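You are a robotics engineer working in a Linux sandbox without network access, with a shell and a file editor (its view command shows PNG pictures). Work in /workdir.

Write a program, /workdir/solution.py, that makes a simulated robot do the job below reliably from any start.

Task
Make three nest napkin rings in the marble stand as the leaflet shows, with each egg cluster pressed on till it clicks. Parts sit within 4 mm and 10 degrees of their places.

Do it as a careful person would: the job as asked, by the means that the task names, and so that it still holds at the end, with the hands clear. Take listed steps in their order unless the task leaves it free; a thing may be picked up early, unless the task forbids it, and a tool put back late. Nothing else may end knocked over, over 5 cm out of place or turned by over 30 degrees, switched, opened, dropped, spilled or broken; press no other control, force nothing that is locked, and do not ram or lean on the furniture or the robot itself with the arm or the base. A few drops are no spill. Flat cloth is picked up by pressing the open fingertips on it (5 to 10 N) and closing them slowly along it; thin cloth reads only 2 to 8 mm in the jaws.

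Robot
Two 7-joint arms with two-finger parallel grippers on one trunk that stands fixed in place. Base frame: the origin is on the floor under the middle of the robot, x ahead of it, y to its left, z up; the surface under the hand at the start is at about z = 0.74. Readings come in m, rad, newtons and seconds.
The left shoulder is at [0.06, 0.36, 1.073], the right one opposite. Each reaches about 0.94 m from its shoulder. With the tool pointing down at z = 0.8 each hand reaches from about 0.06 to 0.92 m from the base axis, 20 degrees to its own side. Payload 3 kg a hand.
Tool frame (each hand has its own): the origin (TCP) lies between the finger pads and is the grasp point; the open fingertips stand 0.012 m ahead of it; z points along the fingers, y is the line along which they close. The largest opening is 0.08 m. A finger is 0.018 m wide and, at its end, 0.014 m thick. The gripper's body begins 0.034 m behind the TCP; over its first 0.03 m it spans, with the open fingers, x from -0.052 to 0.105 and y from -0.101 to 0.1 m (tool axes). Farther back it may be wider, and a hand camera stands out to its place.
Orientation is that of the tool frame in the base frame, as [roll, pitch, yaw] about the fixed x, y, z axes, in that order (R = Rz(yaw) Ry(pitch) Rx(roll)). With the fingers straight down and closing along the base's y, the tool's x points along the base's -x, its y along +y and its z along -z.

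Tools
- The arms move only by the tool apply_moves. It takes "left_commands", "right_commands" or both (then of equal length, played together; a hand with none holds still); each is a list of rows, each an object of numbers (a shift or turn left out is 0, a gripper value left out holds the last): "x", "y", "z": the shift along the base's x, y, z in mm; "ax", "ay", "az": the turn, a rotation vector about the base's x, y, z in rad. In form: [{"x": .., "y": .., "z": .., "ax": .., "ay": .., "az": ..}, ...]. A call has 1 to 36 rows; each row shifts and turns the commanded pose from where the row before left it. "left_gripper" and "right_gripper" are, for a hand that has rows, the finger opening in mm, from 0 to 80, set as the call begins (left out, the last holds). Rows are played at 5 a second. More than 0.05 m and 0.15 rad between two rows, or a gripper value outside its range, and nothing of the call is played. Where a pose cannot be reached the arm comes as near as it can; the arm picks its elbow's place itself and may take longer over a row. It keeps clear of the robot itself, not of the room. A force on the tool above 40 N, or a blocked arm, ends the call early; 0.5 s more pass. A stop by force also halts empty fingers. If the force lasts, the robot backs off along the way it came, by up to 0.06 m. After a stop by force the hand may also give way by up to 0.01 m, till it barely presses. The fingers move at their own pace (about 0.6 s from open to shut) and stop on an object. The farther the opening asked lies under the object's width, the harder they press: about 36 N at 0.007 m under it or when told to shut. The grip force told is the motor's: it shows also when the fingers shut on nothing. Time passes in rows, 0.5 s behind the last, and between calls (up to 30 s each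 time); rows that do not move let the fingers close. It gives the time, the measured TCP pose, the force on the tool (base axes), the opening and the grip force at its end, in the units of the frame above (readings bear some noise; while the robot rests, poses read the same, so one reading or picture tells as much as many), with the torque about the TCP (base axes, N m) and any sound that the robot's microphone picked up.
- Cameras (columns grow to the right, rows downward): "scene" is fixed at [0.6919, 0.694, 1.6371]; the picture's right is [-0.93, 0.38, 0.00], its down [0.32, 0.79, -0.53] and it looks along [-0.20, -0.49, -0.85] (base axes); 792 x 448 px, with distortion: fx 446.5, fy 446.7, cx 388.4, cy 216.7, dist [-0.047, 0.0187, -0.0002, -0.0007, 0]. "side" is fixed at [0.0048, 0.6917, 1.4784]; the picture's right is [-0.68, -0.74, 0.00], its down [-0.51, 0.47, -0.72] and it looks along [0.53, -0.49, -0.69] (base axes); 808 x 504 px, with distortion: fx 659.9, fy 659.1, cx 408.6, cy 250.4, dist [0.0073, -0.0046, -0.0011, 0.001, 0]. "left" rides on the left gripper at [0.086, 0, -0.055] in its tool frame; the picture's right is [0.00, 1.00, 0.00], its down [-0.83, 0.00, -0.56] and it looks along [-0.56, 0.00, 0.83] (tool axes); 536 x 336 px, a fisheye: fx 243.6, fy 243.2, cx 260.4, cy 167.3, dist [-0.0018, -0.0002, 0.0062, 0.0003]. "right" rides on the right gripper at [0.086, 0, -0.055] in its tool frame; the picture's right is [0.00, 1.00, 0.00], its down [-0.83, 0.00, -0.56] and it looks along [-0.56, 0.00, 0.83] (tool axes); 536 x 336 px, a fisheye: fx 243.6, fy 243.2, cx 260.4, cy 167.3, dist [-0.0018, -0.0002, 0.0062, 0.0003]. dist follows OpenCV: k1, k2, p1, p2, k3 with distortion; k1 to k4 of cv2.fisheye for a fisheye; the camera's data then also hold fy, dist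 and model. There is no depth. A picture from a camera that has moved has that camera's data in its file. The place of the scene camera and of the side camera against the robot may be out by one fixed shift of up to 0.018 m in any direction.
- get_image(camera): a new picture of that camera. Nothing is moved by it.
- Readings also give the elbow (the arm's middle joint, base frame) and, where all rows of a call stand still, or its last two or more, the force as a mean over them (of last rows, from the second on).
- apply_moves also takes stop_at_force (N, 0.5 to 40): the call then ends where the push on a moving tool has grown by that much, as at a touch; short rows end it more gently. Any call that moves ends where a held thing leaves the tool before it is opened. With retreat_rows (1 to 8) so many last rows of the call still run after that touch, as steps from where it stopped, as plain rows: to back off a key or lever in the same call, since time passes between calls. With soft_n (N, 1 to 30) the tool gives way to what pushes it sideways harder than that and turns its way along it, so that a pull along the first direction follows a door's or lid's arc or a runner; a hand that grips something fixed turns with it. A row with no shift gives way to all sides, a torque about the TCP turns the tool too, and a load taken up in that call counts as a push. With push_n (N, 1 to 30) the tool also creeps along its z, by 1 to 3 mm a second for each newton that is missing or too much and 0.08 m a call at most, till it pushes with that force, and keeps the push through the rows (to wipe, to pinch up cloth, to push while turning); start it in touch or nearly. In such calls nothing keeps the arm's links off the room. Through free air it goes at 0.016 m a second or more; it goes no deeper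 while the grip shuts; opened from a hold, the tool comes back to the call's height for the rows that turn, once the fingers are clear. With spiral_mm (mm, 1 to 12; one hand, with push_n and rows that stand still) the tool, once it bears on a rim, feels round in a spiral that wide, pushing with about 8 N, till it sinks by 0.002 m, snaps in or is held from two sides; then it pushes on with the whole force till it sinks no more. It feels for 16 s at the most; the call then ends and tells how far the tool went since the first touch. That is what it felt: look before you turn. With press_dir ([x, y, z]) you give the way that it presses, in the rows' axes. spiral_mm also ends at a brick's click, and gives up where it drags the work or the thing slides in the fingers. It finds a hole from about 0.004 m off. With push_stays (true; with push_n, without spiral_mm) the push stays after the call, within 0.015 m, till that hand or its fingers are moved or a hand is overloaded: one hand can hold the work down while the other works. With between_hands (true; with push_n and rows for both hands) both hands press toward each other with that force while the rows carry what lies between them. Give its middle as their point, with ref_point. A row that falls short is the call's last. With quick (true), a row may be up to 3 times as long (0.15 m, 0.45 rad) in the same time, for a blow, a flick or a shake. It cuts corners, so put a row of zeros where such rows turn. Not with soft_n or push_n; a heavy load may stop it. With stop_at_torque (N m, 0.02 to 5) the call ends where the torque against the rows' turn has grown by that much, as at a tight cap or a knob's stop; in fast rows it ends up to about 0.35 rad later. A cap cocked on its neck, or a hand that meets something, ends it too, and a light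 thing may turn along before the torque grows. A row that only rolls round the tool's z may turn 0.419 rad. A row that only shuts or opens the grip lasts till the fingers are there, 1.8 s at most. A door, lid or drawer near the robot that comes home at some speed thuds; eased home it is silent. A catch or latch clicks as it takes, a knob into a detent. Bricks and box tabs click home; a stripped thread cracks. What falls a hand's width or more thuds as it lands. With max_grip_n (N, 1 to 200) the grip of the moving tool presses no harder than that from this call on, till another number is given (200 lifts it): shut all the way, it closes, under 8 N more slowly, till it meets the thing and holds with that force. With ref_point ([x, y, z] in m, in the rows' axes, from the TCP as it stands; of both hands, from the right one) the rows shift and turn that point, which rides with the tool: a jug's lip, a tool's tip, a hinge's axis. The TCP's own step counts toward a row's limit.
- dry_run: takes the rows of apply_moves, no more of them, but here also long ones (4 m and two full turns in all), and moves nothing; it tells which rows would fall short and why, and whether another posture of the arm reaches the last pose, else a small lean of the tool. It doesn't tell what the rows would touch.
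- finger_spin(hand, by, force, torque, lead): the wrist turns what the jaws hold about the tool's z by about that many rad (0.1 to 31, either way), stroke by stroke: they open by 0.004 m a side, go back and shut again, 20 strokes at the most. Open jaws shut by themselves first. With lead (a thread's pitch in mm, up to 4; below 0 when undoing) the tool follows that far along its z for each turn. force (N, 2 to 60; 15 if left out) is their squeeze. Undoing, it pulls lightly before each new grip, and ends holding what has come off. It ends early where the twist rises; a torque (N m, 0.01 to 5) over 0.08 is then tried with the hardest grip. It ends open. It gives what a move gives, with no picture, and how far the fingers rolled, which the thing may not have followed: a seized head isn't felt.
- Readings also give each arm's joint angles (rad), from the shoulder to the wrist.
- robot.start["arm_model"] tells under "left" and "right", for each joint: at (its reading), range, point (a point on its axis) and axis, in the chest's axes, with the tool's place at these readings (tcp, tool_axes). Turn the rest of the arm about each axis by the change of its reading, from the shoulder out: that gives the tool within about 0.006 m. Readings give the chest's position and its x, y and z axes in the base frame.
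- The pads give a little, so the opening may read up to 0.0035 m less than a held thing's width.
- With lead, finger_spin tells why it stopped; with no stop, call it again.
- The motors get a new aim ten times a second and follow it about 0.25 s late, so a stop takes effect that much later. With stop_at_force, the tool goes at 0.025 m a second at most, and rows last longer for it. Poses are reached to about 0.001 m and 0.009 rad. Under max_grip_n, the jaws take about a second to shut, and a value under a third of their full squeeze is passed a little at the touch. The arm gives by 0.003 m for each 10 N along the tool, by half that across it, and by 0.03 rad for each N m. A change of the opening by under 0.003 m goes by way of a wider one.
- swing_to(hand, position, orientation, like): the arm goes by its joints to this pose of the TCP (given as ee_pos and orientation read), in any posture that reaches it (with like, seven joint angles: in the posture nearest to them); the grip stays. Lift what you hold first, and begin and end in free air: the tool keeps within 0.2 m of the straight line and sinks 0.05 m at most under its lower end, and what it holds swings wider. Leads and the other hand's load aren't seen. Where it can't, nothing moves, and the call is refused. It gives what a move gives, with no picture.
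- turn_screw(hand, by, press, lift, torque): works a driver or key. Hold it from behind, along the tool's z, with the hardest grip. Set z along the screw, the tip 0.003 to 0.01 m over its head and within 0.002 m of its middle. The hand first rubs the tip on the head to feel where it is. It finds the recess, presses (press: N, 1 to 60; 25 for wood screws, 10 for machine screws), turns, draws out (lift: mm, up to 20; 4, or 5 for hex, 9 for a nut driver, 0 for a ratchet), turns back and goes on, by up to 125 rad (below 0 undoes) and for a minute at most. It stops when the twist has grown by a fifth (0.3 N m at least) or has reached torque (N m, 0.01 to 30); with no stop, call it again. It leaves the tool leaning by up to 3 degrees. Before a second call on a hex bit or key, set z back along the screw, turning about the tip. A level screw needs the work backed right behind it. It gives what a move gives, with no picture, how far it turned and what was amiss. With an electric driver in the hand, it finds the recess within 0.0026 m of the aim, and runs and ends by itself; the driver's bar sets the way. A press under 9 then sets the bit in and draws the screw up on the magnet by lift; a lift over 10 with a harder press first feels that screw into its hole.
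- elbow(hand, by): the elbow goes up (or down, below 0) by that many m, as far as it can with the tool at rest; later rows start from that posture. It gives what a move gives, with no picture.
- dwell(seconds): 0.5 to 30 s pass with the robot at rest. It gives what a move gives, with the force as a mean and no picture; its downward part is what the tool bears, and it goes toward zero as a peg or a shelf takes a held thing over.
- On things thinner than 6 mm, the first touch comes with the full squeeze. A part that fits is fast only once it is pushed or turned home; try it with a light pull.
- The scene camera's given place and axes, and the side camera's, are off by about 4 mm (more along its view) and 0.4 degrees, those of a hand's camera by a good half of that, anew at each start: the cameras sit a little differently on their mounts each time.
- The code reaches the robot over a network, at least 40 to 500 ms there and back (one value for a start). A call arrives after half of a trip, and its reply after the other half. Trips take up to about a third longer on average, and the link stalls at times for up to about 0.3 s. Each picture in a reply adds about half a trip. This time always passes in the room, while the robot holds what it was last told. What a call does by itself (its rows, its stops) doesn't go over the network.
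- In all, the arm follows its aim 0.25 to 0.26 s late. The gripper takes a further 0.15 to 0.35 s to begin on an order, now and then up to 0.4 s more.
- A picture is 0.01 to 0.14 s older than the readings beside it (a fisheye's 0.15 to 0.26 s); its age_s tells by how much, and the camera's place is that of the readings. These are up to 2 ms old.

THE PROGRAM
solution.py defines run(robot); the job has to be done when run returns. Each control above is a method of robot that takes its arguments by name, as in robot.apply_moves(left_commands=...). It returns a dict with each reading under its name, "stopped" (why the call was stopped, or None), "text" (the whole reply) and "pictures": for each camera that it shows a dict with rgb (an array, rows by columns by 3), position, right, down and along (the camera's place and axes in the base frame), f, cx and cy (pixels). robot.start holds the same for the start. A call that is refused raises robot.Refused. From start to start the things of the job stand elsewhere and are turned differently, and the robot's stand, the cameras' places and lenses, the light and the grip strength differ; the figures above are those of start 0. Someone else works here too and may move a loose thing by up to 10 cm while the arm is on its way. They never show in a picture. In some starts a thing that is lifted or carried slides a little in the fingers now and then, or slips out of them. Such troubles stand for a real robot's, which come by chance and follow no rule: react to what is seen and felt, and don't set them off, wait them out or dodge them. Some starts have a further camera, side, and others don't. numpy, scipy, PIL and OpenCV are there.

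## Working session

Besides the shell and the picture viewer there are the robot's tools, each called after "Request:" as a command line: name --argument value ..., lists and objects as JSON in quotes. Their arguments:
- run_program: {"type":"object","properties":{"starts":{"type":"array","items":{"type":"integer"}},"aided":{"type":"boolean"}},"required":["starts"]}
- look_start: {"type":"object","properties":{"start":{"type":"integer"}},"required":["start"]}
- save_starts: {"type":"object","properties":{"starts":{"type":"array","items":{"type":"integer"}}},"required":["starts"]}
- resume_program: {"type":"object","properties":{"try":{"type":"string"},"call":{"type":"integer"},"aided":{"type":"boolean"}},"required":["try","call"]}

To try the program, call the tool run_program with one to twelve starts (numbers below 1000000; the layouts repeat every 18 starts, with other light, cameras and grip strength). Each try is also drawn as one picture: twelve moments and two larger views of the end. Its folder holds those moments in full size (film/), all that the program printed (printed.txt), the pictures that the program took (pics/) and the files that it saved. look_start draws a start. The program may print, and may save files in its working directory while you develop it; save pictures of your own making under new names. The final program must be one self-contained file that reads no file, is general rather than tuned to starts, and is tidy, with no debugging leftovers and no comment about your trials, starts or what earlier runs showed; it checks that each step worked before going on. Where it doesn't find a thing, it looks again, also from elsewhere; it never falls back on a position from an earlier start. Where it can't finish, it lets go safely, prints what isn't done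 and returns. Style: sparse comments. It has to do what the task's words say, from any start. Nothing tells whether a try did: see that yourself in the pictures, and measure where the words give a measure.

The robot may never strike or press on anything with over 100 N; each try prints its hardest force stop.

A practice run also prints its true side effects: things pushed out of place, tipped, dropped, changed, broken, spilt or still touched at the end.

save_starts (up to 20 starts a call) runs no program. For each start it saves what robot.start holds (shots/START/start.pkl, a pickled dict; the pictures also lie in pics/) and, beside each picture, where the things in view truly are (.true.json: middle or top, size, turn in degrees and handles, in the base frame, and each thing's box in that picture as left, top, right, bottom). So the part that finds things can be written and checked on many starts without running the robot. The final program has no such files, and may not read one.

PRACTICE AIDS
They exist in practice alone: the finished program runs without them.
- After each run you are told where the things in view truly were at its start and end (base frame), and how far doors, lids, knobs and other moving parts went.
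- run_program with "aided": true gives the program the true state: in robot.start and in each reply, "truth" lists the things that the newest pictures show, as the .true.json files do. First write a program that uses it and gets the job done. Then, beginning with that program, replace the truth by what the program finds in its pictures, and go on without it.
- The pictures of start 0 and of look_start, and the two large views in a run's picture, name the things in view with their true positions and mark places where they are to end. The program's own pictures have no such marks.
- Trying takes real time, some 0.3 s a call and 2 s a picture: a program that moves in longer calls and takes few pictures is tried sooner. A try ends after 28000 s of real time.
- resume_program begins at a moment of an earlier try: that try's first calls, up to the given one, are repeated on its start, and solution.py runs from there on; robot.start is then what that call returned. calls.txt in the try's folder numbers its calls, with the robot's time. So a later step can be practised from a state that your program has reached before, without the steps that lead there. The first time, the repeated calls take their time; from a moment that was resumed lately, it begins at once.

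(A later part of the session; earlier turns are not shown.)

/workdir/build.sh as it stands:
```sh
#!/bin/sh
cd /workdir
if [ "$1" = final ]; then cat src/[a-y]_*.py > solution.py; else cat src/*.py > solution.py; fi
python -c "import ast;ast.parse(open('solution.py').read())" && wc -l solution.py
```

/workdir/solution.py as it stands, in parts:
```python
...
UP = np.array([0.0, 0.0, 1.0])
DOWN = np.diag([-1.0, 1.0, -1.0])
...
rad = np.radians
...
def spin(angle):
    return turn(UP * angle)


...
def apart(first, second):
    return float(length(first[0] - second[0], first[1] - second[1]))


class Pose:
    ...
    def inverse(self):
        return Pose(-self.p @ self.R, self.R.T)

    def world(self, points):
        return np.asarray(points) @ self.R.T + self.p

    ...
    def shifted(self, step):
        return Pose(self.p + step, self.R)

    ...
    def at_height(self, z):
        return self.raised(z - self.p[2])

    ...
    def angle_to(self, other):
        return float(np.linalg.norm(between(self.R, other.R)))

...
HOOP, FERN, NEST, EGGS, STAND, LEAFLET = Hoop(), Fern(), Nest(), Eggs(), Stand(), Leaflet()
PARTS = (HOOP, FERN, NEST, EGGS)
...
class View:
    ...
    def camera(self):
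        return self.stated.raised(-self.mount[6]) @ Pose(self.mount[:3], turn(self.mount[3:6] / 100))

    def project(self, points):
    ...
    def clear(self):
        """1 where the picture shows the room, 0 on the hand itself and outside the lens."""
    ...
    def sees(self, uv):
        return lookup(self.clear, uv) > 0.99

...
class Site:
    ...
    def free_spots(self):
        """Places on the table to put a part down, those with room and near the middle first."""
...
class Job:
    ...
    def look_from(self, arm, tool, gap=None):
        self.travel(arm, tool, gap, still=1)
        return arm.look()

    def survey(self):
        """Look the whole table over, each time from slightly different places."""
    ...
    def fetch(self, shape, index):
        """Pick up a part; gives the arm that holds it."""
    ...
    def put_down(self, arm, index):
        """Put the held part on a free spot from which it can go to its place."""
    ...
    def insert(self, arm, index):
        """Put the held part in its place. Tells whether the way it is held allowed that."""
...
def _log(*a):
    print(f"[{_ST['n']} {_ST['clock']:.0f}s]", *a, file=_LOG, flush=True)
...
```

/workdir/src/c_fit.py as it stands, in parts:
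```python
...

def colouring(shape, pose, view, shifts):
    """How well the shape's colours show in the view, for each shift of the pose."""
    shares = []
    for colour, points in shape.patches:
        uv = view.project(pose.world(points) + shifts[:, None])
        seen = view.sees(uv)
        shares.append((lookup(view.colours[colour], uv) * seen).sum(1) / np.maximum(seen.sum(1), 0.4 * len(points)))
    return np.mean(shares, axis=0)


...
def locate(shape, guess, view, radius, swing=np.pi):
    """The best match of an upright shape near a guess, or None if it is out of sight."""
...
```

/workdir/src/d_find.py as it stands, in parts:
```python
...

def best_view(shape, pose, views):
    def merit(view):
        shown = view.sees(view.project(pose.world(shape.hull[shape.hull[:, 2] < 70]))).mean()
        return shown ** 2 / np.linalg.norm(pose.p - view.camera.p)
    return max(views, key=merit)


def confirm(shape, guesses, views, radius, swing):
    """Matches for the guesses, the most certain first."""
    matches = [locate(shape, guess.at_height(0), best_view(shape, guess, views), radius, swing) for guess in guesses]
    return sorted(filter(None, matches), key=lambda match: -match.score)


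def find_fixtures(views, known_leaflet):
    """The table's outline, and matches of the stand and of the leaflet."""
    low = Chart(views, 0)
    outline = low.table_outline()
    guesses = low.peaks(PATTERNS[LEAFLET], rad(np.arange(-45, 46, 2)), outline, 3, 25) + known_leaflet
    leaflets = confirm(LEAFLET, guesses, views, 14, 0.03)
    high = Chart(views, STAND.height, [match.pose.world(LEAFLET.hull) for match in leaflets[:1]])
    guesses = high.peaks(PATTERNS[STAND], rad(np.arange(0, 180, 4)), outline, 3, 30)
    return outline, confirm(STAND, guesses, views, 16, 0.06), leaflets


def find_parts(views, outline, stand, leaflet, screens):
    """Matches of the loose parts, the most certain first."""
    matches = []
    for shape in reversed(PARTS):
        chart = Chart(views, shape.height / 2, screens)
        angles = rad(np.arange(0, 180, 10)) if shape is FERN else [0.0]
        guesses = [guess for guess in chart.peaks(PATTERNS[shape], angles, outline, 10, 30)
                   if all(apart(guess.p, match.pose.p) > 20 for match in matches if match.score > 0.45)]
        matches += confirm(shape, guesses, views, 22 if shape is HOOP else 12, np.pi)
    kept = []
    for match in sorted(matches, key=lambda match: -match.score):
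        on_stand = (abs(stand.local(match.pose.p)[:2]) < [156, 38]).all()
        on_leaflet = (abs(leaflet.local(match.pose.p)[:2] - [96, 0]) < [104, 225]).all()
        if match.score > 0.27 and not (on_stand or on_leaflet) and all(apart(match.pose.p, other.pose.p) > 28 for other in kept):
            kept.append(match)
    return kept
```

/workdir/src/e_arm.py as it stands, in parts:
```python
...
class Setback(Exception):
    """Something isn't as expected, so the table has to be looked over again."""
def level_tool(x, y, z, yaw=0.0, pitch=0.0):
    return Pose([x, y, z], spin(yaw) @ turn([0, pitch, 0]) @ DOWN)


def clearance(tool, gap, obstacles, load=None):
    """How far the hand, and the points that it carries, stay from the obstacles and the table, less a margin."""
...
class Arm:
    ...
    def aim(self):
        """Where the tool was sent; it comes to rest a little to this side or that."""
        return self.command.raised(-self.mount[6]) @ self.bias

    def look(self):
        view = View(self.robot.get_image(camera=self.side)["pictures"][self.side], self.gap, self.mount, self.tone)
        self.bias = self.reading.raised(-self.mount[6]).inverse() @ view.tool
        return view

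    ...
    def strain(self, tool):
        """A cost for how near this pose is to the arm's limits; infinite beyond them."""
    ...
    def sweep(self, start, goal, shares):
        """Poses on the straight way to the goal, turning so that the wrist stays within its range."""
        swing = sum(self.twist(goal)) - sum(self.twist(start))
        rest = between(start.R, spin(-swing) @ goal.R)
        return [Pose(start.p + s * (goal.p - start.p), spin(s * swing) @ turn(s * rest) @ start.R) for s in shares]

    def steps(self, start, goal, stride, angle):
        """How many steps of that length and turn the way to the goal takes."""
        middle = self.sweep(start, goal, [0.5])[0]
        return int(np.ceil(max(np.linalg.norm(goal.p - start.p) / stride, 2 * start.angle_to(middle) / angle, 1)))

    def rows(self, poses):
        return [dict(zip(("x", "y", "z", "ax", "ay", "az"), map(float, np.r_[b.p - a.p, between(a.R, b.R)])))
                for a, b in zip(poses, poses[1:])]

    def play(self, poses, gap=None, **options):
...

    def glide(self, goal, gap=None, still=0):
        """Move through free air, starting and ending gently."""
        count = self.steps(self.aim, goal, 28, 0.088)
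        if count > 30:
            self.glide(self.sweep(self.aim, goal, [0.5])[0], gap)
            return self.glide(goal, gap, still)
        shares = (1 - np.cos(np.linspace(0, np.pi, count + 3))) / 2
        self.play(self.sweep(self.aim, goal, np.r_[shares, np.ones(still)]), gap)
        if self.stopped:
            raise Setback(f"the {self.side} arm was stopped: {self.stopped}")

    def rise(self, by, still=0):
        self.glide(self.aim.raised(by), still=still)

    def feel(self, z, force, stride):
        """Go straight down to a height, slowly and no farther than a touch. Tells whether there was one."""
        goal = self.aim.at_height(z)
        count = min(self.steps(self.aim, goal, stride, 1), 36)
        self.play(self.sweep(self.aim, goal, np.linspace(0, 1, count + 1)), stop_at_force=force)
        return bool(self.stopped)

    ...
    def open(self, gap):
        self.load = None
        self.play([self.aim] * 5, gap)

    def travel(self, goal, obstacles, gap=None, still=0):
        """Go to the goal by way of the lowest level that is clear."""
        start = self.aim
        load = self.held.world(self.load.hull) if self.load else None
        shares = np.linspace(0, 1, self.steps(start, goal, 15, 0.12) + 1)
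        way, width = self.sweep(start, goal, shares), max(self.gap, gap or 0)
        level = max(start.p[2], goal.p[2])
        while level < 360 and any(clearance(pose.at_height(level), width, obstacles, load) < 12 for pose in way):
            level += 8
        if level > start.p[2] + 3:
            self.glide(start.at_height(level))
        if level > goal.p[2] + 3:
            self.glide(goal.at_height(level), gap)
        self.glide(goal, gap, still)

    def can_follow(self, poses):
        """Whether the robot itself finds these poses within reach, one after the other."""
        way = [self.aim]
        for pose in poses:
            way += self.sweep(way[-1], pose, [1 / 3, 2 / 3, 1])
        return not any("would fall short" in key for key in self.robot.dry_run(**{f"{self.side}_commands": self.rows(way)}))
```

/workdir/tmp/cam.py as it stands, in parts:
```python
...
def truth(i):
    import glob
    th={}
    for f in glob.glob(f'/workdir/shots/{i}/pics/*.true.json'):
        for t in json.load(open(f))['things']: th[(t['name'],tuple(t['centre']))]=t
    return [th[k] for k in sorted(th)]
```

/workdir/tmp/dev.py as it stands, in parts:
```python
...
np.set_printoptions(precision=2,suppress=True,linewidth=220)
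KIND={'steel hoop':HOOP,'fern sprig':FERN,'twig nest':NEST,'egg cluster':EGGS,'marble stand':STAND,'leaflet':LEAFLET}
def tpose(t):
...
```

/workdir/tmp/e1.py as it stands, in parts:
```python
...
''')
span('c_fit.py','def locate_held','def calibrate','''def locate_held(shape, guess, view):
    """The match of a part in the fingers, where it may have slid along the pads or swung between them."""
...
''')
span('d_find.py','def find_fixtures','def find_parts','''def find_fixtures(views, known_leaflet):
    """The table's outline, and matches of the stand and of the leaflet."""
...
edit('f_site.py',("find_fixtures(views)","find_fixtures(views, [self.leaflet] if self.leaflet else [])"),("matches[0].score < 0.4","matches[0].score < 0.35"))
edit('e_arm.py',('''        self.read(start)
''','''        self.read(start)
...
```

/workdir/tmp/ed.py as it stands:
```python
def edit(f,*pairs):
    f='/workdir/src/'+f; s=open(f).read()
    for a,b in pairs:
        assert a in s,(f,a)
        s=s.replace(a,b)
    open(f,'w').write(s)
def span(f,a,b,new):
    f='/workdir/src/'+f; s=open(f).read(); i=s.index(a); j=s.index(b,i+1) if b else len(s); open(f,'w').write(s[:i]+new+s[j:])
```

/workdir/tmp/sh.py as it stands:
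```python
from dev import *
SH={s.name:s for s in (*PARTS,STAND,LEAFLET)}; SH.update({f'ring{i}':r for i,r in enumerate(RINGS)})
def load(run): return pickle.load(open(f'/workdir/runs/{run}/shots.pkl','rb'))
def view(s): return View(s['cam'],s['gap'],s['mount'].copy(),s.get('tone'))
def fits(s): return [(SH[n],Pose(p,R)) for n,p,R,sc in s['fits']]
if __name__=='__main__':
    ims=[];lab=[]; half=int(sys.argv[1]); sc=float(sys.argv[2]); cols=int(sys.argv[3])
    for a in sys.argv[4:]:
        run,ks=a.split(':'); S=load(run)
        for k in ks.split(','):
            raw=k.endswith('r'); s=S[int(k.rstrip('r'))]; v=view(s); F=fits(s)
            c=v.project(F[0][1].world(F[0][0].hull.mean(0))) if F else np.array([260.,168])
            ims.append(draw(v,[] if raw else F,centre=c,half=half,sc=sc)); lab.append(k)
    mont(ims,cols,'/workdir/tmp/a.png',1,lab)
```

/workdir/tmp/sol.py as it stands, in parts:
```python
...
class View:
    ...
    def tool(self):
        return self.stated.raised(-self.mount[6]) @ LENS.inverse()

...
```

View /workdir/tmp/a.png

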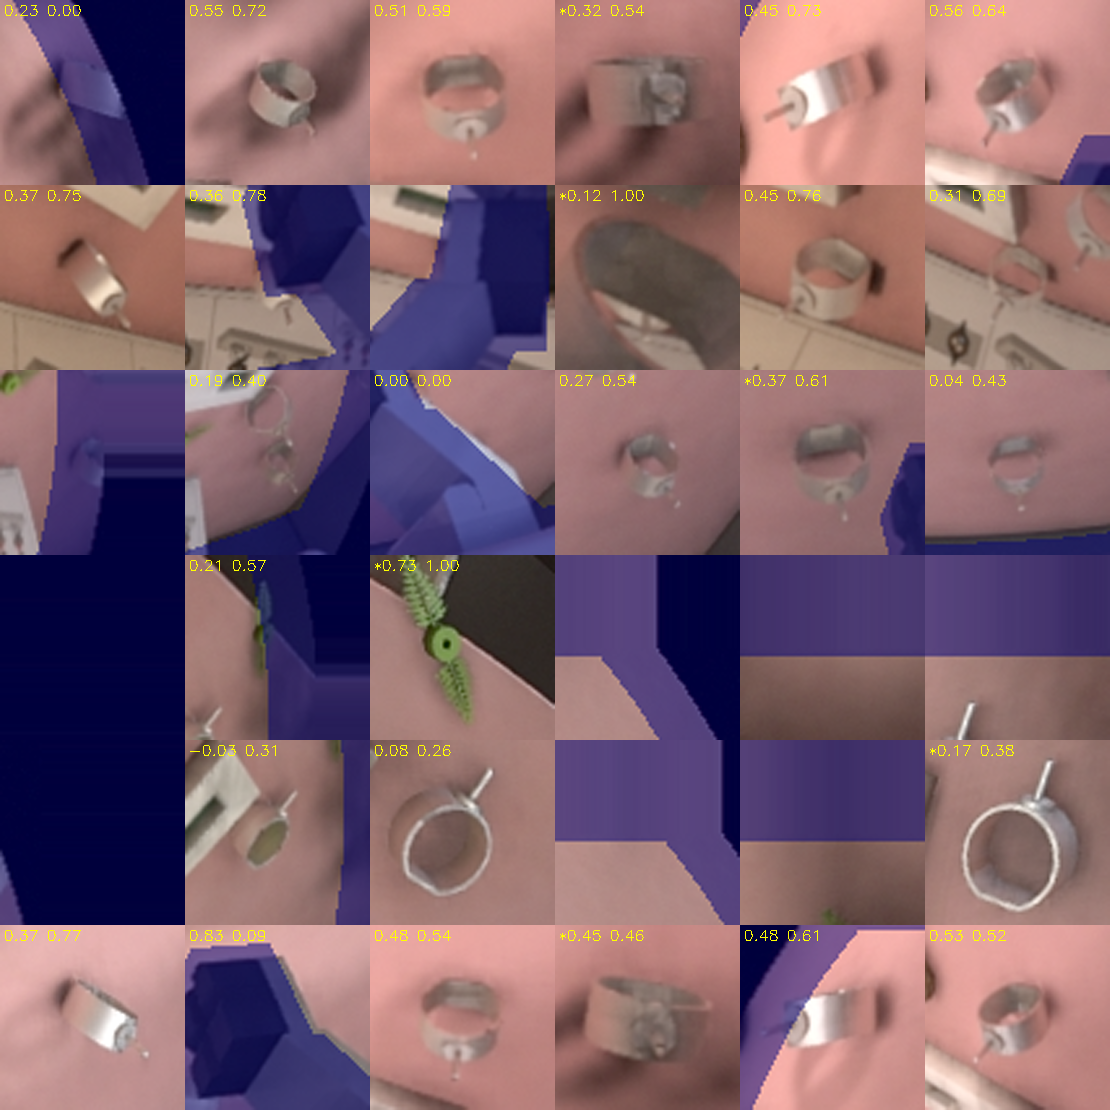

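```bash
cd /workdir/tmp; cat > moved.py <<'E'
from surv import *
for run in sys.argv[1:]:
    S=load(run); n=int(run.split('start')[1]); T0=[t for t in truth(n%18)]; seen=[]; lastok={}
    for k,s in enumerate(S):
        for t in s['truth'] or []:
            if t['foot_top_z'][0]>0.745 and t['name']!='marble stand': continue
            c=np.array(t['centre'])
            j=[i for i,u in enumerate(T0) if u['name']==t['name'] and np.linalg.norm(c-u['centre'])<0.003]
            if j: lastok[j[0]]=k
            elif not any(np.linalg.norm(c-u)<0.003 for u in seen):
                seen.append(c); near=sorted((np.linalg.norm(c-u['centre']),i) for i,u in enumerate(T0) if u['name']==t['name'])
                if near: print(run,'pic',k,'call',s['call'],t['name'],t['centre'],'yaw',t['yaw'],'tilt',t['tilt'],'from',T0[near[0][1]]['centre'],'last seen there',lastok.get(near[0][1]),'tool',view(s).tool.p.round(),s['load'])
E
python moved.py $(cd ../runs; ls -d 008_start32 010* 011*)
```

```text
010_start24 pic 52 call 246 egg cluster [0.475, 0.048, 0.753] yaw -134.0 tilt 0 from [0.675, -0.116, 0.753] last seen there 50 tool [474.  47.  64.] None
010_start27 pic 19 call 83 steel hoop [0.4, 0.174, 0.773] yaw 81.0 tilt 0 from [0.623, 0.146, 0.773] last seen there 11 tool [400. 174.  94.] None
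011_start19 pic 16 call 67 steel hoop [0.475, 0.099, 0.773] yaw 52.0 tilt 0 from [0.583, 0.185, 0.773] last seen there 15 tool [475. 100.  94.] None
011_start19 pic 37 call 172 fern sprig [0.474, 0.102, 0.744] yaw 33.0 tilt 0 from [0.641, 0.47, 0.744] last seen there 31 tool [476. 100.  55.] None
011_start20 pic 19 call 84 steel hoop [0.426, 0.025, 0.773] yaw -98.0 tilt 0 from [0.743, 0.252, 0.773] last seen there 17 tool [424.  25.  94.] None
011_start22 pic 51 call 259 egg cluster [0.524, -0.023, 0.753] yaw 119.0 tilt 0 from [0.423, -0.064, 0.753] last seen there 38 tool [523. -27.  64.] None
011_start26 pic 29 call 139 fern sprig [0.447, 0.078, 0.744] yaw 45.0 tilt 0 from [0.476, 0.092, 0.744] last seen there 20 tool [450.  75.  56.] None
011_start28 pic 19 call 84 steel hoop [0.476, 0.05, 0.773] yaw 77.0 tilt 0 from [0.707, 0.162, 0.773] last seen there 14 tool [475.  50.  94.] None
011_start28 pic 25 call 118 fern sprig [0.496, 0.481, 0.744] yaw 35.0 tilt 0 from [0.519, 0.423, 0.744] last seen there 24 tool [520. 421.  55.] None
011_start29 pic 12 call 47 fern sprig [0.26, 0.332, 0.744] yaw 144.0 tilt 0 from [0.358, 0.344, 0.744] last seen there 11 tool [ 646. -134.  220.] None
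011_start29 pic 12 call 47 steel hoop [0.359, 0.319, 0.751] yaw 80.0 tilt 90 from [0.506, 0.463, 0.773] last seen there 11 tool [ 646. -134.  220.] None
011_start32 pic 19 call 70 steel hoop [0.476, 0.275, 0.773] yaw -121.0 tilt 0 from [0.606, 0.286, 0.773] last seen there 19 tool [475. 275.  94.] None
011_start32 pic 20 call 78 leaflet [0.873, 0.204, 0.873] yaw -95.0 tilt 0 from [0.856, 0.205, 0.873] last seen there 19 tool [801. 408.  84.] hoop
011_start32 pic 36 call 149 fern sprig [0.572, 0.396, 0.744] yaw 90.0 tilt 0 from [0.621, 0.431, 0.744] last seen there 35 tool [621. 432.  54.] None
011_start35 pic 19 call 88 steel hoop [0.425, 0.15, 0.773] yaw -79.0 tilt 0 from [0.731, 0.396, 0.773] last seen there 11 tool [426. 150.  94.] None
```

```bash
cd /workdir/tmp; python - <<'E'
from ed import *
span('d_find.py','def best_view','def find_fixtures','''def confirm(shape, guesses, views, radius, swing):
    """Matches for the guesses, the most certain first. A doubtful one is tried in the next best views too."""
    def merit(pose, view):
        shown = view.sees(view.project(pose.world(shape.hull[shape.hull[:, 2] < 70]))).mean()
        return shown ** 2 / np.linalg.norm(pose.p - view.camera.p)

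    matches = []
    for guess in guesses:
        found = []
        for view in sorted(views, key=lambda view: -merit(guess, view))[:3]:
            found += filter(None, [locate(shape, guess.at_height(0), view, radius, swing)])
            if found and not 0.1 < found[-1].score < 0.5:
                break
        matches += ranked(found)[:1]
    return ranked(matches)


''')
edit('d_find.py',("for match in sorted(matches, key=lambda match: -match.score):","for match in ranked(matches):"))
edit('c_fit.py',("def colouring(","""def ranked(matches):
    return sorted(matches, key=lambda match: -match.score)


def colouring("""))
span('e_arm.py','    def steps(','    def rows(','''    def steps(self, start, goal, stride, angle):
        """How many steps of that length and turn the way to the goal takes."""
        middle = self.sweep(start, goal, [0.5])[0]
        return max(np.linalg.norm(goal.p - start.p) / stride, 2 * start.angle_to(middle) / angle, 1e-6)

''')
span('e_arm.py','    def glide(','    def rise(','''    def glide(self, *goals, gap=None, still=0):
        """Move through free air by way of these poses, starting and ending gently."""
        way = [self.aim, *goals]
        marks = np.cumsum([0] + [self.steps(a, b, 17 if self.load else 28, 0.088) for a, b in zip(way, way[1:])])
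        calls = int(marks[-1] // 30) + 1
        shares = (1 - np.cos(np.linspace(0, np.pi, int(marks[-1] / calls) + 4)[1:])) / 2
        for call in range(calls):
            places = np.interp((call + shares) / calls * marks[-1], marks, np.arange(len(way)))
            legs = np.minimum(places.astype(int), len(way) - 2)
            poses = [self.sweep(way[leg], way[leg + 1], [place - leg])[0] for place, leg in zip(places, legs)]
            self.play([self.aim] + poses + poses[-1:] * still, gap)
            if self.stopped:
                raise Setback(f"the {self.side} arm was stopped: {self.stopped}")

''')
edit('e_arm.py',("count = min(self.steps(self.aim, goal, stride, 1), 36)","count = min(int(self.steps(self.aim, goal, stride, 1)) + 1, 36)"))
span('e_arm.py','    def travel(','    def can_follow','''    def travel(self, goal, obstacles, gap=None, still=0):
        """Go to the goal at the lowest level that is clear. A load goes up only where it has to."""
        start = self.aim
        load = self.held.world(self.load.hull) if self.load else None
        way = self.sweep(start, goal, np.linspace(0, 1, int(self.steps(start, goal, 12, 0.1)) + 2))
        width, levels = max(self.gap, gap or 0), []
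        for pose in way:
            level = min(start.p[2], goal.p[2])
            while level < 360 and clearance(pose.at_height(level), width, obstacles, load) < 12:
                level += 6
            levels.append(level)
        levels[0], levels[-1] = max(levels[0], start.p[2]), max(levels[-1], goal.p[2])
        slopes = (20 if self.load else 0) * abs(np.arange(len(way))[:, None] - np.arange(len(way)))
        way = [pose.at_height(level) for pose, level in zip(way, (levels - slopes).max(1))]
        if way[0].p[2] > start.p[2] + 3:
            self.glide(way[0])
        if way[-1].p[2] > goal.p[2] + 3:
            self.glide(*way[1:], gap=gap)
            way = [way[-1], goal]
        self.glide(*way[1:-1], goal, gap=gap, still=still)

''')
E
cat > drop_tail.py <<'E'

def _truth(robot, arm):
    arm.look(); return _ST['truth']
def _experiment(robot):
    job = Job(robot); job.survey(); rng = np.random.default_rng(int(job.site.stand.p[0] * 100)); out = []
    names = {HOOP: 'steel hoop', FERN: 'fern sprig', NEST: 'twig nest', EGGS: 'egg cluster'}
    for shape in PARTS:
        for part in [p for p in job.site.loose if p.shape is shape][:3]:
            for h in {HOOP: (12, 12, 30, 45, 80), FERN: (40, 100, 100), NEST: (30, 100, 100, 100), EGGS: (12, 30, 100, 100, 100)}[shape]:
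                try:
                    job.site.loose.remove(part); others = list(job.site.loose)
                    job.site.loose.insert(0, part); keep = job.site.built; 
                    choose = job.choose; job.choose = lambda s, i, only=None: choose(s, i, part)
                    try: arm = job.fetch(shape, 0)
                    finally: job.choose = choose
                    if arm.grasp.by_post: job.put_down(arm, 0); part = job.site.loose[0]; continue
                    spots = [s for s in job.site.free_spots()[:60] if arm.strain(Pose(s + UP * 60, arm.pose.R)) < 6]
                    spot = spots[rng.integers(min(len(spots), 8))]
                    a = rng.uniform(0, 2 * np.pi); d = np.array([np.cos(a), np.sin(a), 0]); v = rng.choice([0, 12, 24])
                    tool = Pose(spot + UP * h - d * v, (arm.pose @ arm.held).R) @ arm.held.inverse()
                    job.travel(arm, tool)
                    w = arm.grasp.width; arm.load = None
                    arm.play([arm.aim.shifted(d * v * min(i, 3)) for i in range(6)], w + 14)
                    job.site.loose.insert(0, SimpleNamespace(shape=shape, pose=Pose(spot)))
                    job.travel(arm, level_tool(*spot[:2], 130, Pose(R=tool.R @ DOWN).yaw), 80, 1)
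                    T = [t for t in _truth(robot, arm) if t['name'] == names[shape]]
                    t = min(T, key=lambda t: apart(np.array(t['centre']) * 1000, spot))
                    c = np.array(t['centre']) * 1000
                    out.append((shape.name[0], h, int(v), t['tilt'], round(apart(c, spot)), round(c[2] - 740)))
                    _log('DROP', out[-1], t, len(_SHOTS) - 1)
                    part = job.site.loose[0]; part.pose = Pose([c[0], c[1], 0], spin(rad(t['yaw'])))
                    if t['tilt'] > 10:
                        for yaw in (0.7, -0.7):
                            tool = level_tool(c[0], c[1], 95, yaw)
                            if arm.strain(tool) < 9: job.look_from(arm, tool)
                        break
                except Setback as e:
                    out.append(str(e)[:30])
                    for arm in job.arms:
                        if arm.load: arm.open(70)
                    break
    print(' '.join(str(o).replace(' ', '').replace("'", '') for o in out))
    job.survey()
_run = _experiment
E
cd ..; ./build.sh; cat tmp/drop_tail.py >> solution.py
```

```text
1307 solution.py
```

Request:
run_program --starts '[21,23,18]' --aided true

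```text
start 21: the program ran to its end; ended at 876 s after 472 calls; force stops 0; side effects: none; picture: runs/012_start21/film.png
truly, at the start (base frame, m): marble stand middle [0.589, 0.057, 0.751], turned -87.0 degrees; steel hoop middle [0.417, 0.038, 0.773], turned -105.0 degrees; fern sprig middle [0.681, 0.458, 0.744], turned 142.0 degrees; twig nest middle [0.486, 0.094, 0.747], turned 106.0 degrees; steel hoop middle [0.387, 0.172, 0.773], turned 176.0 degrees; fern sprig middle [0.534, 0.307, 0.744], turned -62.0 degrees; twig nest middle [0.61, -0.191, 0.747], turned 141.0 degrees; steel hoop middle [0.747, 0.074, 0.773], turned 37.0 degrees; fern sprig middle [0.484, 0.43, 0.744], turned 175.0 degrees; twig nest middle [0.464, -0.1, 0.747], turned -34.0 degrees; egg cluster middle [0.662, -0.095, 0.753], turned 85.0 degrees; egg cluster middle [0.664, -0.023, 0.753], turned -84.0 degrees; egg cluster middle [0.74, -0.185, 0.753], turned -18.0 degrees; leaflet middle [0.906, 0.064, 0.873], turned -92.0 degrees
truly, at the end (base frame, m): marble stand middle [0.589, 0.057, 0.751], turned -87.0 degrees; steel hoop middle [0.339, 0.043, 0.773], turned -122.0 degrees; fern sprig middle [0.724, 0.192, 0.744], turned 142.0 degrees; twig nest middle [0.476, -0.001, 0.747], turned 107.0 degrees; steel hoop middle [0.632, 0.128, 0.765], turned 178.0 degrees; fern sprig middle [0.535, 0.267, 0.744], turned -60.0 degrees; twig nest middle [0.61, -0.191, 0.747], turned 141.0 degrees; steel hoop middle [0.375, 0.025, 0.773], turned 57.0 degrees; fern sprig middle [0.45, 0.2, 0.744], turned 175.0 degrees; twig nest middle [0.425, -0.105, 0.747], turned -34.0 degrees; egg cluster middle [0.662, -0.095, 0.753], turned 85.0 degrees; egg cluster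 middle [0.723, 0.051, 0.753], turned -83.0 degrees; egg cluster middle [0.74, -0.185, 0.753], turned -18.0 degrees
(h,12,12,0,12,33) (h,12,24,0,14,33) (h,30,0,0,10,33) (h,45,12,0,4,33) ahoopslippedoutofthefing (h,12,12,0,5,33) (h,12,0,0,1,33) (h,30,12,0,3,33) (h,45,0,0,0,33) thefingersmetsomethingbesi (h,12,0,0,0,33) (h,12,12,0,5,33) (h,30,12,0,7,33) (h,45,0,83,68,25) (f,40,12,0,2,4) (f,100,0,0,0,4) (f,100,0,0,0,4) (f,40,12,0,2,4) (f,100,0,0,1,4) (f,100,12,0,8,4) (f,40,0,0,0,4) afernslippedoutofthefing (n,30,24,0,13,7) (n,100,12,0,7,7) (n,100,12,0,3,7) (n,100,0,0,1,7) (n,30,0,0,1,7) (n,100,24,0,42,7) (n,100,0,0,0,7) (n,100,12,0,5,7) theleftarmwasstopped:stop theleftarmwasstopped:stop theleftarmwasstopped:stop (e,12,12,0,6,13) (e,30,24,0,6,13) (e,100,24,0,2,13) (e,100,12,0,9,13) (e,100,12,0,2,13)
calls 472 pics 87 clock 875.5 cpu 39

start 23: the program ran to its end; ended at 1293 s after 674 calls; force stops 0; side effects: none; picture: runs/012_start23/film.png
truly, at the start (base frame, m): marble stand middle [0.601, 0.101, 0.751], turned -90.0 degrees; steel hoop middle [0.454, 0.248, 0.773], turned 129.0 degrees; fern sprig middle [0.745, 0.421, 0.744], turned 0.0 degrees; twig nest middle [0.654, -0.181, 0.747], turned 81.0 degrees; steel hoop middle [0.7, 0.385, 0.773], turned 82.0 degrees; fern sprig middle [0.588, 0.327, 0.744], turned 165.0 degrees; twig nest middle [0.614, -0.308, 0.747], turned -26.0 degrees; steel hoop middle [0.529, 0.07, 0.773], turned 66.0 degrees; fern sprig middle [0.622, 0.474, 0.744], turned 134.0 degrees; twig nest middle [0.694, 0.221, 0.747], turned -82.0 degrees; egg cluster middle [0.533, -0.076, 0.753], turned 85.0 degrees; egg cluster middle [0.512, -0.213, 0.753], turned 8.0 degrees; egg cluster middle [0.697,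 0.072, 0.753], turned -16.0 degrees; leaflet middle [0.901, 0.17, 0.873], turned -91.0 degrees
truly, at the end (base frame, m): marble stand middle [0.601, 0.101, 0.751], turned -90.0 degrees; steel hoop middle [0.499, 0.029, 0.751], turned 75.0 degrees; fern sprig middle [0.404, -0.253, 0.744], turned 0.0 degrees; twig nest middle [0.602, -0.152, 0.747], turned 80.0 degrees; steel hoop middle [0.427, 0.128, 0.773], turned 82.0 degrees; fern sprig middle [0.454, 0.269, 0.744], turned 166.0 degrees; twig nest middle [0.726, -0.176, 0.747], turned -30.0 degrees; steel hoop middle [0.388, 0.023, 0.751], turned 66.0 degrees; fern sprig middle [0.406, -0.12, 0.744], turned 135.0 degrees; twig nest middle [0.662, 0.314, 0.747], turned -85.0 degrees; egg cluster middle [0.495, -0.191, 0.753], turned 85.0 degrees; egg cluster middle [0.731, 0.172, 0.753], turned 12.0 degrees; egg cluster middle [0.375, 0.349, 0.753], turned -15.0 degrees
(h,12,12,0,2,33) (h,12,12,0,1,33) (h,30,12,0,2,33) (h,45,0,0,1,33) (h,80,24,90,74,11) (h,12,0,0,1,33) (h,12,24,0,1,33) (h,30,24,0,7,33) (h,45,12,0,7,33) (h,80,12,0,4,33) (h,12,12,0,1,33) (h,12,24,90,13,11) (f,40,24,0,9,4) (f,100,0,0,1,4) (f,100,12,0,8,4) (f,40,12,0,2,4) (f,100,24,0,8,4) (f,100,12,0,7,4) (f,40,24,0,8,4) (f,100,12,0,7,4) (f,100,12,0,5,4) (n,30,0,0,1,7) (n,100,12,0,2,7) (n,100,12,0,4,7) (n,100,24,0,3,7) (n,30,24,0,3,7) (n,100,24,0,15,7) (n,100,24,0,18,7) (n,100,0,0,1,7) (n,30,12,0,3,7) (n,100,12,0,1,7) (n,100,12,0,7,7) (n,100,24,0,17,7) (e,12,0,0,9,13) (e,30,0,0,1,13) (e,100,0,0,6,13) (e,100,24,0,46,13) (e,100,24,0,7,13) (e,12,24,0,4,13) (e,30,12,0,6,13) (e,100,0,0,1,13) (e,100,24,0,21,13) (e,100,12,0,10,13) (e,12,0,0,1,13) (e,30,0,0,3,13) (e,100,24,0,15,13) (e,100,24,0,6,13) (e,100,12,0,1,13)
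calls 674 pics 122 clock 1292.9 cpu 50

start 18: the program ran to its end; ended at 1183 s after 597 calls; force stops 0; side effects: none; picture: runs/012_start18/film.png
truly, at the start (base frame, m): marble stand middle [0.423, 0.309, 0.751], turned -20.0 degrees; steel hoop middle [0.395, 0.51, 0.773], turned 62.0 degrees; fern sprig middle [0.52, 0.528, 0.744], turned -172.0 degrees; twig nest middle [0.586, -0.046, 0.747], turned 136.0 degrees; steel hoop middle [0.58, 0.541, 0.773], turned 88.0 degrees; fern sprig middle [0.663, 0.3, 0.744], turned 143.0 degrees; twig nest middle [0.737, -0.125, 0.747], turned 158.0 degrees; steel hoop middle [0.641, 0.519, 0.773], turned 144.0 degrees; fern sprig middle [0.725, 0.41, 0.744], turned 49.0 degrees; twig nest middle [0.533, 0.185, 0.747], turned -91.0 degrees; egg cluster middle [0.676, 0.204, 0.753], turned -158.0 degrees; egg cluster middle [0.647, 0.111, 0.753], turned -12.0 degrees; egg cluster middle [0.736, 0.133, 0.753], turned 28.0 degrees
truly, at the end (base frame, m): marble stand middle [0.423, 0.309, 0.751], turned -20.0 degrees; steel hoop middle [0.45, -0.049, 0.773], turned 64.0 degrees; fern sprig middle [0.581, 0.354, 0.744], turned -173.0 degrees; twig nest middle [0.598, -0.022, 0.747], turned 137.0 degrees; steel hoop middle [0.495, 0.054, 0.773], turned 86.0 degrees; fern sprig middle [0.376, 0.05, 0.744], turned 143.0 degrees; twig nest middle [0.726, 0.024, 0.747], turned 157.0 degrees; steel hoop middle [0.419, 0.164, 0.773], turned 144.0 degrees; fern sprig middle [0.725, 0.301, 0.744], turned 49.0 degrees; twig nest middle [0.525, 0.15, 0.747], turned -91.0 degrees; egg cluster middle [0.711, 0.274, 0.753], turned -162.0 degrees; egg cluster middle [0.625, 0.125, 0.753], turned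 -8.0 degrees; egg cluster middle [0.442, 0.433, 0.753], turned 35.0 degrees
(h,12,0,0,0,33) (h,12,24,0,3,33) (h,30,0,0,1,33) (h,45,0,0,1,33) (h,80,24,0,15,33) (h,12,0,0,0,33) (h,12,0,0,0,33) (h,30,0,0,0,33) (h,45,12,0,3,33) (h,80,12,0,6,33) (h,12,12,0,2,33) (h,12,0,0,0,33) (h,30,0,0,0,33) (h,45,0,0,0,33) (h,80,0,0,1,33) (f,40,0,0,0,4) (f,100,0,0,1,4) (f,100,0,0,1,4) (f,40,0,0,1,4) thefingersmetsomethingbesi (f,40,0,0,1,4) (f,100,0,0,1,4) (f,100,24,0,22,4) (n,30,12,0,6,7) (n,100,12,0,1,7) (n,100,12,0,4,7) (n,100,0,0,0,7) (n,30,12,0,2,7) (n,100,24,0,2,7) (n,100,24,0,9,7) (n,100,12,0,4,7) (n,30,0,0,1,7) (n,100,0,0,1,7) (n,100,0,0,0,7) (n,100,0,0,1,7) (e,12,12,0,16,13) (e,30,24,0,13,13) (e,100,24,0,9,13) (e,100,0,0,2,13) (e,100,0,0,0,13) (e,12,12,0,4,13) (e,30,12,0,4,13) (e,100,0,0,2,13) (e,100,0,0,2,13) (e,100,12,0,11,13) aeggclusterisnolongerwhe
calls 597 pics 107 clock 1182.9 cpu 36
```

```bash
cd /workdir; for r in 21 18; do echo == $r; grep -B3 'SETBACK' runs/012_start$r/log.txt | cut -c1-260; done; grep -h DROP runs/012*/log.txt | grep -v "'tilt': 0" | cut -c1-300
```

```text
== 21
[87 162s]     l 7 [0. 0. 0.] {'max_grip_n': 20, 'left_gripper': 0.0} -> [378.8  22.3 785.1] gap 21.6 F [0.4, -0.1, -0.3]  
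[88 163s]     l 3 [ 0.  0. 12.] {} -> [378.5  22.5 796.6] gap 21.6 F [0.1, -0.3, -0.4]  
[89 166s]     l 8 [-23.6  39.4  68.2] {} -> [355.6  62.  862.8] gap 0.1 F [-0.1, 0.2, 0.5] stopped in row 8 (left hand): the held thing left the tool; the commanded pose is now the measured one 
[89 166s] SETBACK a hoop slipped out of the fingers
--
[140 256s] fit hoop [374.9  25.1   0. ] yaw 56.4 tilt 0.0 off [ 0.  -0.1  0. ] rot [0.  0.  0.6] score 0.62 e 0.65 c 0.67 n 132
[141 258s]     l 3 [-0.4  0.  -8. ] {} -> [375.8  25.5 826.4] gap 45.8 F [0.9, 0.3, 0.5]  
[142 261s]     l 14 [  0.    0.  -41.9] {'stop_at_force': 4} -> [375.2  24.5 799.5] gap 45.8 F [-0.3, -0.7, 0.9] stopped in row 11 (left hand): the force on the tool changed by as much as was asked; the commanded pose now lies on the row's line, as far along a
[142 261s] SETBACK the fingers met something beside a hoop
--
[290 544s]     l 7 [0. 0. 0.] {'max_grip_n': 20, 'left_gripper': 0.0} -> [475.6   0.6 754.5] gap 17.3 F [0.1, 0.1, -1.2]  
[291 546s]     l 3 [ 0.  0. 12.] {} -> [474.7   1.1 766.7] gap 17.3 F [0.2, 1.1, 1.3]  
[292 551s]     l 23 [ 63.1 279.4  88.1] {} -> [537.8 279.2 855.1] gap 3.7 F [-0.5, -0.2, 0.0] stopped in row 23 (left hand): the held thing left the tool; the commanded pose is now the measured one 
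[292 551s] SETBACK a fern slipped out of the fingers
--
[388 718s] CHOOSE nest [ 611.6 -191.3    0. ] yaw 0.0 tilt 0.0 right  [ 611.6 -191.3   14.5] yaw 60.0 tilt 0.0
[389 720s]     l 8 [  0.    0.  149.8] {} -> [ 424.9 -100.1 1020.8] gap 80.0 F [0.0, 0.1, 0.3]  
[390 724s]     l 22 [-64.8 540.2  -0. ] {} -> [ 387.5  200.9 1021.6] gap 80.0 F [0.6, -0.7, 0.4] stopped in row 14 (left hand): the arm was blocked (forearm on something outside); the commanded pose is now the measured one ['the left forearm leant on something
[390 724s] SETBACK the left arm was stopped: stopped in row 14 (left hand): the arm was blocked (forearm on something outside); the commanded pose is now the measured one
[390 724s] CHOOSE egg cluster [ 740.6 -184.6    0. ] yaw -16.1 tilt 0.0 right  [ 742.8 -185.3   22.5] yaw 73.9 tilt 0.0
[391 726s]     l 11 [-27.6 239.3  -0.9] {} -> [ 386.6  203.8 1021.3] gap 80.0 F [-1.0, -0.3, 0.3] stopped in row 2 (left hand): the arm was blocked (forearm on something outside); the commanded pose is now the measured one ['the left forearm leant on something
[391 726s] SETBACK the left arm was stopped: stopped in row 2 (left hand): the arm was blocked (forearm on something outside); the commanded pose is now the measured one
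[391 726s] CHOOSE egg cluster [663.8 -96.4   0. ] yaw 82.4 tilt 0.0 right  [661.6 -97.3  22.5] yaw -67.6 tilt 0.0
[392 727s]     l 11 [-26.7 236.4  -0.6] {} -> [ 384.5  214.5 1020.3] gap 80.0 F [-0.1, 0.1, 0.8] stopped in row 3 (left hand): the arm was blocked (forearm on something outside); the commanded pose is now the measured one ['the left forearm leant on something,
[392 727s] SETBACK the left arm was stopped: stopped in row 3 (left hand): the arm was blocked (forearm on something outside); the commanded pose is now the measured one
== 18
[269 554s] fit fern [725.1 300.1   0. ] yaw 49.0 tilt 0.0 off [-0.7 -0.6  0. ] rot [0. 0. 0.] score 0.69 e 0.69 c 1.00 n 68
[270 556s]     l 3 [  0.   -1.  -26.9] {} -> [725.6 301.2 777.3] gap 34.2 F [-4.1, 2.5, 17.5]  
[271 558s]     l 8 [  0.    0.  -23.2] {'stop_at_force': 4} -> [725.9 301.5 777.6] gap 34.1 F [-0.3, 0.5, 2.6] stopped in row 2 (left hand): the force on the tool changed by as much as was asked; the commanded pose now lies on the row's line, as far along as t
[271 558s] SETBACK the fingers met something beside a fern
--
[576 1136s]     l 6 [  0.8  -0.5 -65.6] {'left_gripper': 50.0} -> [684.  201.2 805.2] gap 49.4 F [0.2, 0.4, -0.5]  
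[577 1136s] look 100 left [683.8 200.8  64.6] yaw -126.8 tilt 0.1 bias [-0.4  0.1 -0.4] [-0.1  0.  -0. ]
[577 1136s] fit egg cluster [682.3 188.8   0. ] yaw -139.8 tilt 0.0 off [-11.5   8.   -0. ] rot [  0.    0.  -17.1] score 0.00 e 0.06 c 0.00 n 97
[577 1136s] SETBACK a egg cluster is no longer where it was
[190 353s] DROP ('h', 45, 0, 83, 68, 25) {'name': 'steel hoop', 'centre': [0.632, 0.128, 0.765], 'size': [0.048, 0.022, 0.066], 'yaw': 178.0, 'tilt': 83, 'foot_top_z': [0.738, 0.793]} 36
[93 178s] DROP ('h', 80, 24, 90, 74, 11) {'name': 'steel hoop', 'centre': [0.499, 0.029, 0.751], 'size': [0.048, 0.022, 0.066], 'yaw': 75.0, 'tilt': 90, 'foot_top_z': [0.74, 0.762]} 20
[182 342s] DROP ('h', 12, 24, 90, 13, 11) {'name': 'steel hoop', 'centre': [0.388, 0.023, 0.751], 'size': [0.048, 0.022, 0.066], 'yaw': 66.0, 'tilt': 90, 'foot_top_z': [0.74, 0.762]} 36
```

```bash
cd /workdir; sed -n '/^\[38[0-9] /,/^\[398 /p' runs/012_start21/log.txt | cut -c1-150 | tail -32; grep -m1 'leant' runs/012_start21/log.txt | cut -c150-700; grep -n 'elbow\|joint' runs/012_start21/calls.txt | head -3; sed -n '388,392p' runs/012_start21/calls.txt | cut -c1-300; ls runs/012_start21/film; cat runs/012_start21/printed.txt | cut -c1-200
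```

```text
[380 705s]     l 3 [  0.4  -0.2 -23.6] {} -> [ 500.  -149.9  773.8] gap 69.9 F [-1.0, 0.1, -0.8]  
[381 707s]     l 7 [  0.    0.  -18.5] {'stop_at_force': 4} -> [ 500.4 -149.7  755.3] gap 69.9 F [-0.5, -0.2, 0.0]  
[382 710s]     l 7 [0. 0. 0.] {'max_grip_n': 20, 'left_gripper': 0.0} -> [ 500.4 -149.8  755.5] gap 50.5 F [0.2, -0.1, 0.0]  
[383 711s]     l 3 [ 0.  0. 12.] {} -> [ 499.7 -149.3  767.5] gap 50.5 F [0.3, -0.2, 0.4]  
[384 714s]     l 11 [-73.2  37.9  88.1] {} -> [ 427.5 -111.7  855.6] gap 50.5 F [0.4, 0.3, 0.2]  
[385 715s]     l 5 [-5.8 35.5  0. ] {'left_gripper': 63.5} -> [421.  -76.9 854.5] gap 63.3 F [-0.2, 0.2, 0.0]  ['heard: thud']
[386 716s]     l 3 [ 0.   0.  15.5] {} -> [421.  -76.5 870.6] gap 63.3 F [-0.6, -0.8, -0.4]  
[387 718s]     l 4 [  3.8 -23.5   0. ] {'left_gripper': 80.0} -> [ 425.1 -100.   871.2] gap 80.0 F [0.2, -1.1, 0.3]  
[388 718s] look 70 left [ 425.  -100.2  130.5] yaw -93.9 tilt 0.0 bias [-0.2 -0.1 -0.3] [-0.1  0.   0. ]
[388 718s] DROP ('n', 100, 12, 0, 5, 7) {'name': 'twig nest', 'centre': [0.425, -0.105, 0.747], 'size': [0.051, 0.051, 0.014], 'yaw': -34.0, 'tilt': 0
[388 718s] CHOOSE nest [ 611.6 -191.3    0. ] yaw 0.0 tilt 0.0 right  [ 611.6 -191.3   14.5] yaw 60.0 tilt 0.0
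[389 720s]     l 8 [  0.    0.  149.8] {} -> [ 424.9 -100.1 1020.8] gap 80.0 F [0.0, 0.1, 0.3]  
[390 724s]     l 22 [-64.8 540.2  -0. ] {} -> [ 387.5  200.9 1021.6] gap 80.0 F [0.6, -0.7, 0.4] stopped in row 14 (left hand): the arm was blocked (f
[390 724s] SETBACK the left arm was stopped: stopped in row 14 (left hand): the arm was blocked (forearm on something outside); the commanded pose is 
[390 724s] CHOOSE egg cluster [ 740.6 -184.6    0. ] yaw -16.1 tilt 0.0 right  [ 742.8 -185.3   22.5] yaw 73.9 tilt 0.0
[391 726s]     l 11 [-27.6 239.3  -0.9] {} -> [ 386.6  203.8 1021.3] gap 80.0 F [-1.0, -0.3, 0.3] stopped in row 2 (left hand): the arm was blocked (f
[391 726s] SETBACK the left arm was stopped: stopped in row 2 (left hand): the arm was blocked (forearm on something outside); the commanded pose is n
[391 726s] CHOOSE egg cluster [663.8 -96.4   0. ] yaw 82.4 tilt 0.0 right  [661.6 -97.3  22.5] yaw -67.6 tilt 0.0
[392 727s]     l 11 [-26.7 236.4  -0.6] {} -> [ 384.5  214.5 1020.3] gap 80.0 F [-0.1, 0.1, 0.8] stopped in row 3 (left hand): the arm was blocked (fo
[392 727s] SETBACK the left arm was stopped: stopped in row 3 (left hand): the arm was blocked (forearm on something outside); the commanded pose is n
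[392 727s] CHOOSE egg cluster [662.6 -23.1   0. ] yaw -85.3 tilt 0.0 left  [662.7 -25.4  22.5] yaw 4.7 tilt 0.0
[393 731s]     l 16 [ 278.2 -239.7    0. ] {'left_gripper': 50.0} -> [ 663.1  -24.3 1021. ] gap 50.2 F [0.3, -0.3, -0.1]  ['the left forearm leant on 
[394 734s]     l 11 [  -0.2   -0.3 -215.2] {'left_gripper': 50.0} -> [663.  -25.2 806. ] gap 50.2 F [0.1, 0.3, 0.1]  ['hardest press of base, trunk or
[395 734s] look 71 left [663.2 -24.8  65.4] yaw 4.6 tilt 0.3 bias [-0.2  0.4 -0.4] [-0.1 -0.1 -0. ]
[395 734s] fit egg cluster [663.7 -21.4   0. ] yaw -83.4 tilt 0.0 off [-1.3  1.6  0. ] rot [-0.  -0.  -1.9] score 0.74 e 0.74 c 1.00 n 102
[396 735s]     l 3 [  1.1   1.2 -19.3] {} -> [664.  -24.2 786.1] gap 50.2 F [-0.1, 0.3, -0.5]  ['hardest press of base, trunk or arm so far: 48 N', 's
[397 738s]     l 8 [  0.   0. -23.] {'stop_at_force': 4} -> [664.4 -23.9 762.9] gap 50.2 F [-0.2, -0.4, -0.9]  ['hardest press of base, trunk or arm s
[398 741s]     l 7 [0. 0. 0.] {'max_grip_n': 20, 'left_gripper': 0.0} -> [664.3 -24.1 762.8] gap 27.7 F [-0.2, 0.0, -0.2]  ['hardest press of base, tr
forearm on something outside); the commanded pose is now the measured one ['the left forearm leant on something, up to 70 N', 'stops so far: 1']
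388 718.0 s get_image
389 720.3 s apply_moves
390 723.7 s apply_moves
391 725.8 s apply_moves
392 727.1 s apply_moves
00_0s.png
01_50s.png
02_81s.png
03_119s.png
04_152s.png
05_216s.png
06_268s.png
07_376s.png
08_467s.png
09_645s.png
10_756s.png
11_876s.png
(h,12,12,0,12,33) (h,12,24,0,14,33) (h,30,0,0,10,33) (h,45,12,0,4,33) ahoopslippedoutofthefing (h,12,12,0,5,33) (h,12,0,0,1,33) (h,30,12,0,3,33) (h,45,0,0,0,33) thefingersmetsomethingbesi (h,12,0,0,0,
calls 472 pics 87 clock 875.5 cpu 39
```

View /workdir/runs/012_start21/film.png

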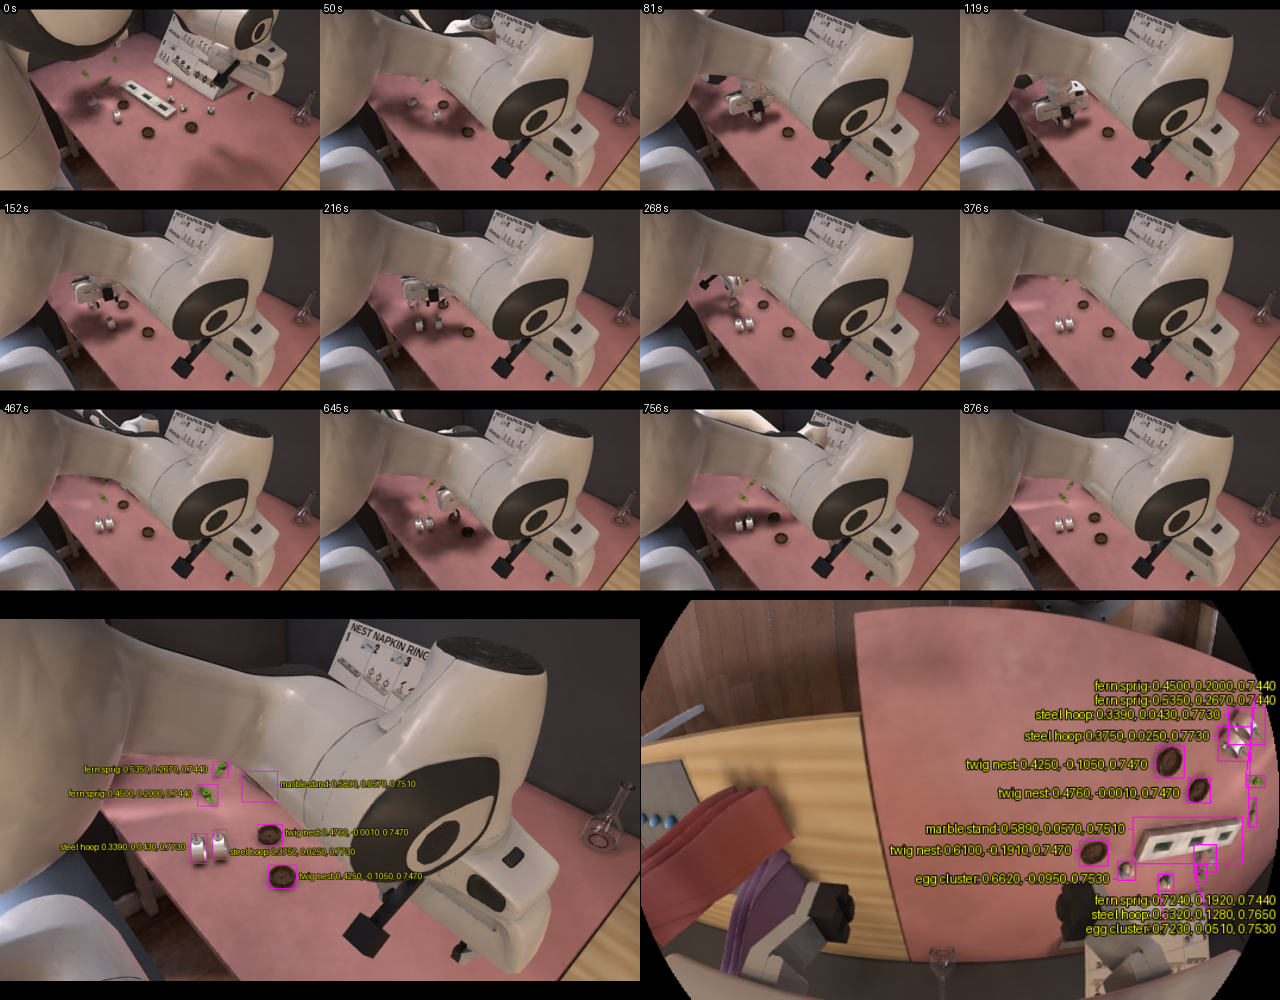

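```bash
cd /workdir
cat > solution.py <<'E'
import numpy as np, json
from PIL import Image
def show(r,tag):
    print(tag, r['left_ee_pos'], r['left_orientation'], r['left_joint angles'], r['left_elbow'], r['right_joint angles'], r['right_elbow'], r['stopped'])
def run(robot):
    show(robot.start,'start')
    for c in ('scene','side'):
        robot.get_image(camera=c)
    r=robot.apply_moves(left_commands=[{'y':-20}]*6); show(r,'back')
    for c in ('scene','side'):
        robot.get_image(camera=c)
E
```

```text
(no output)
```

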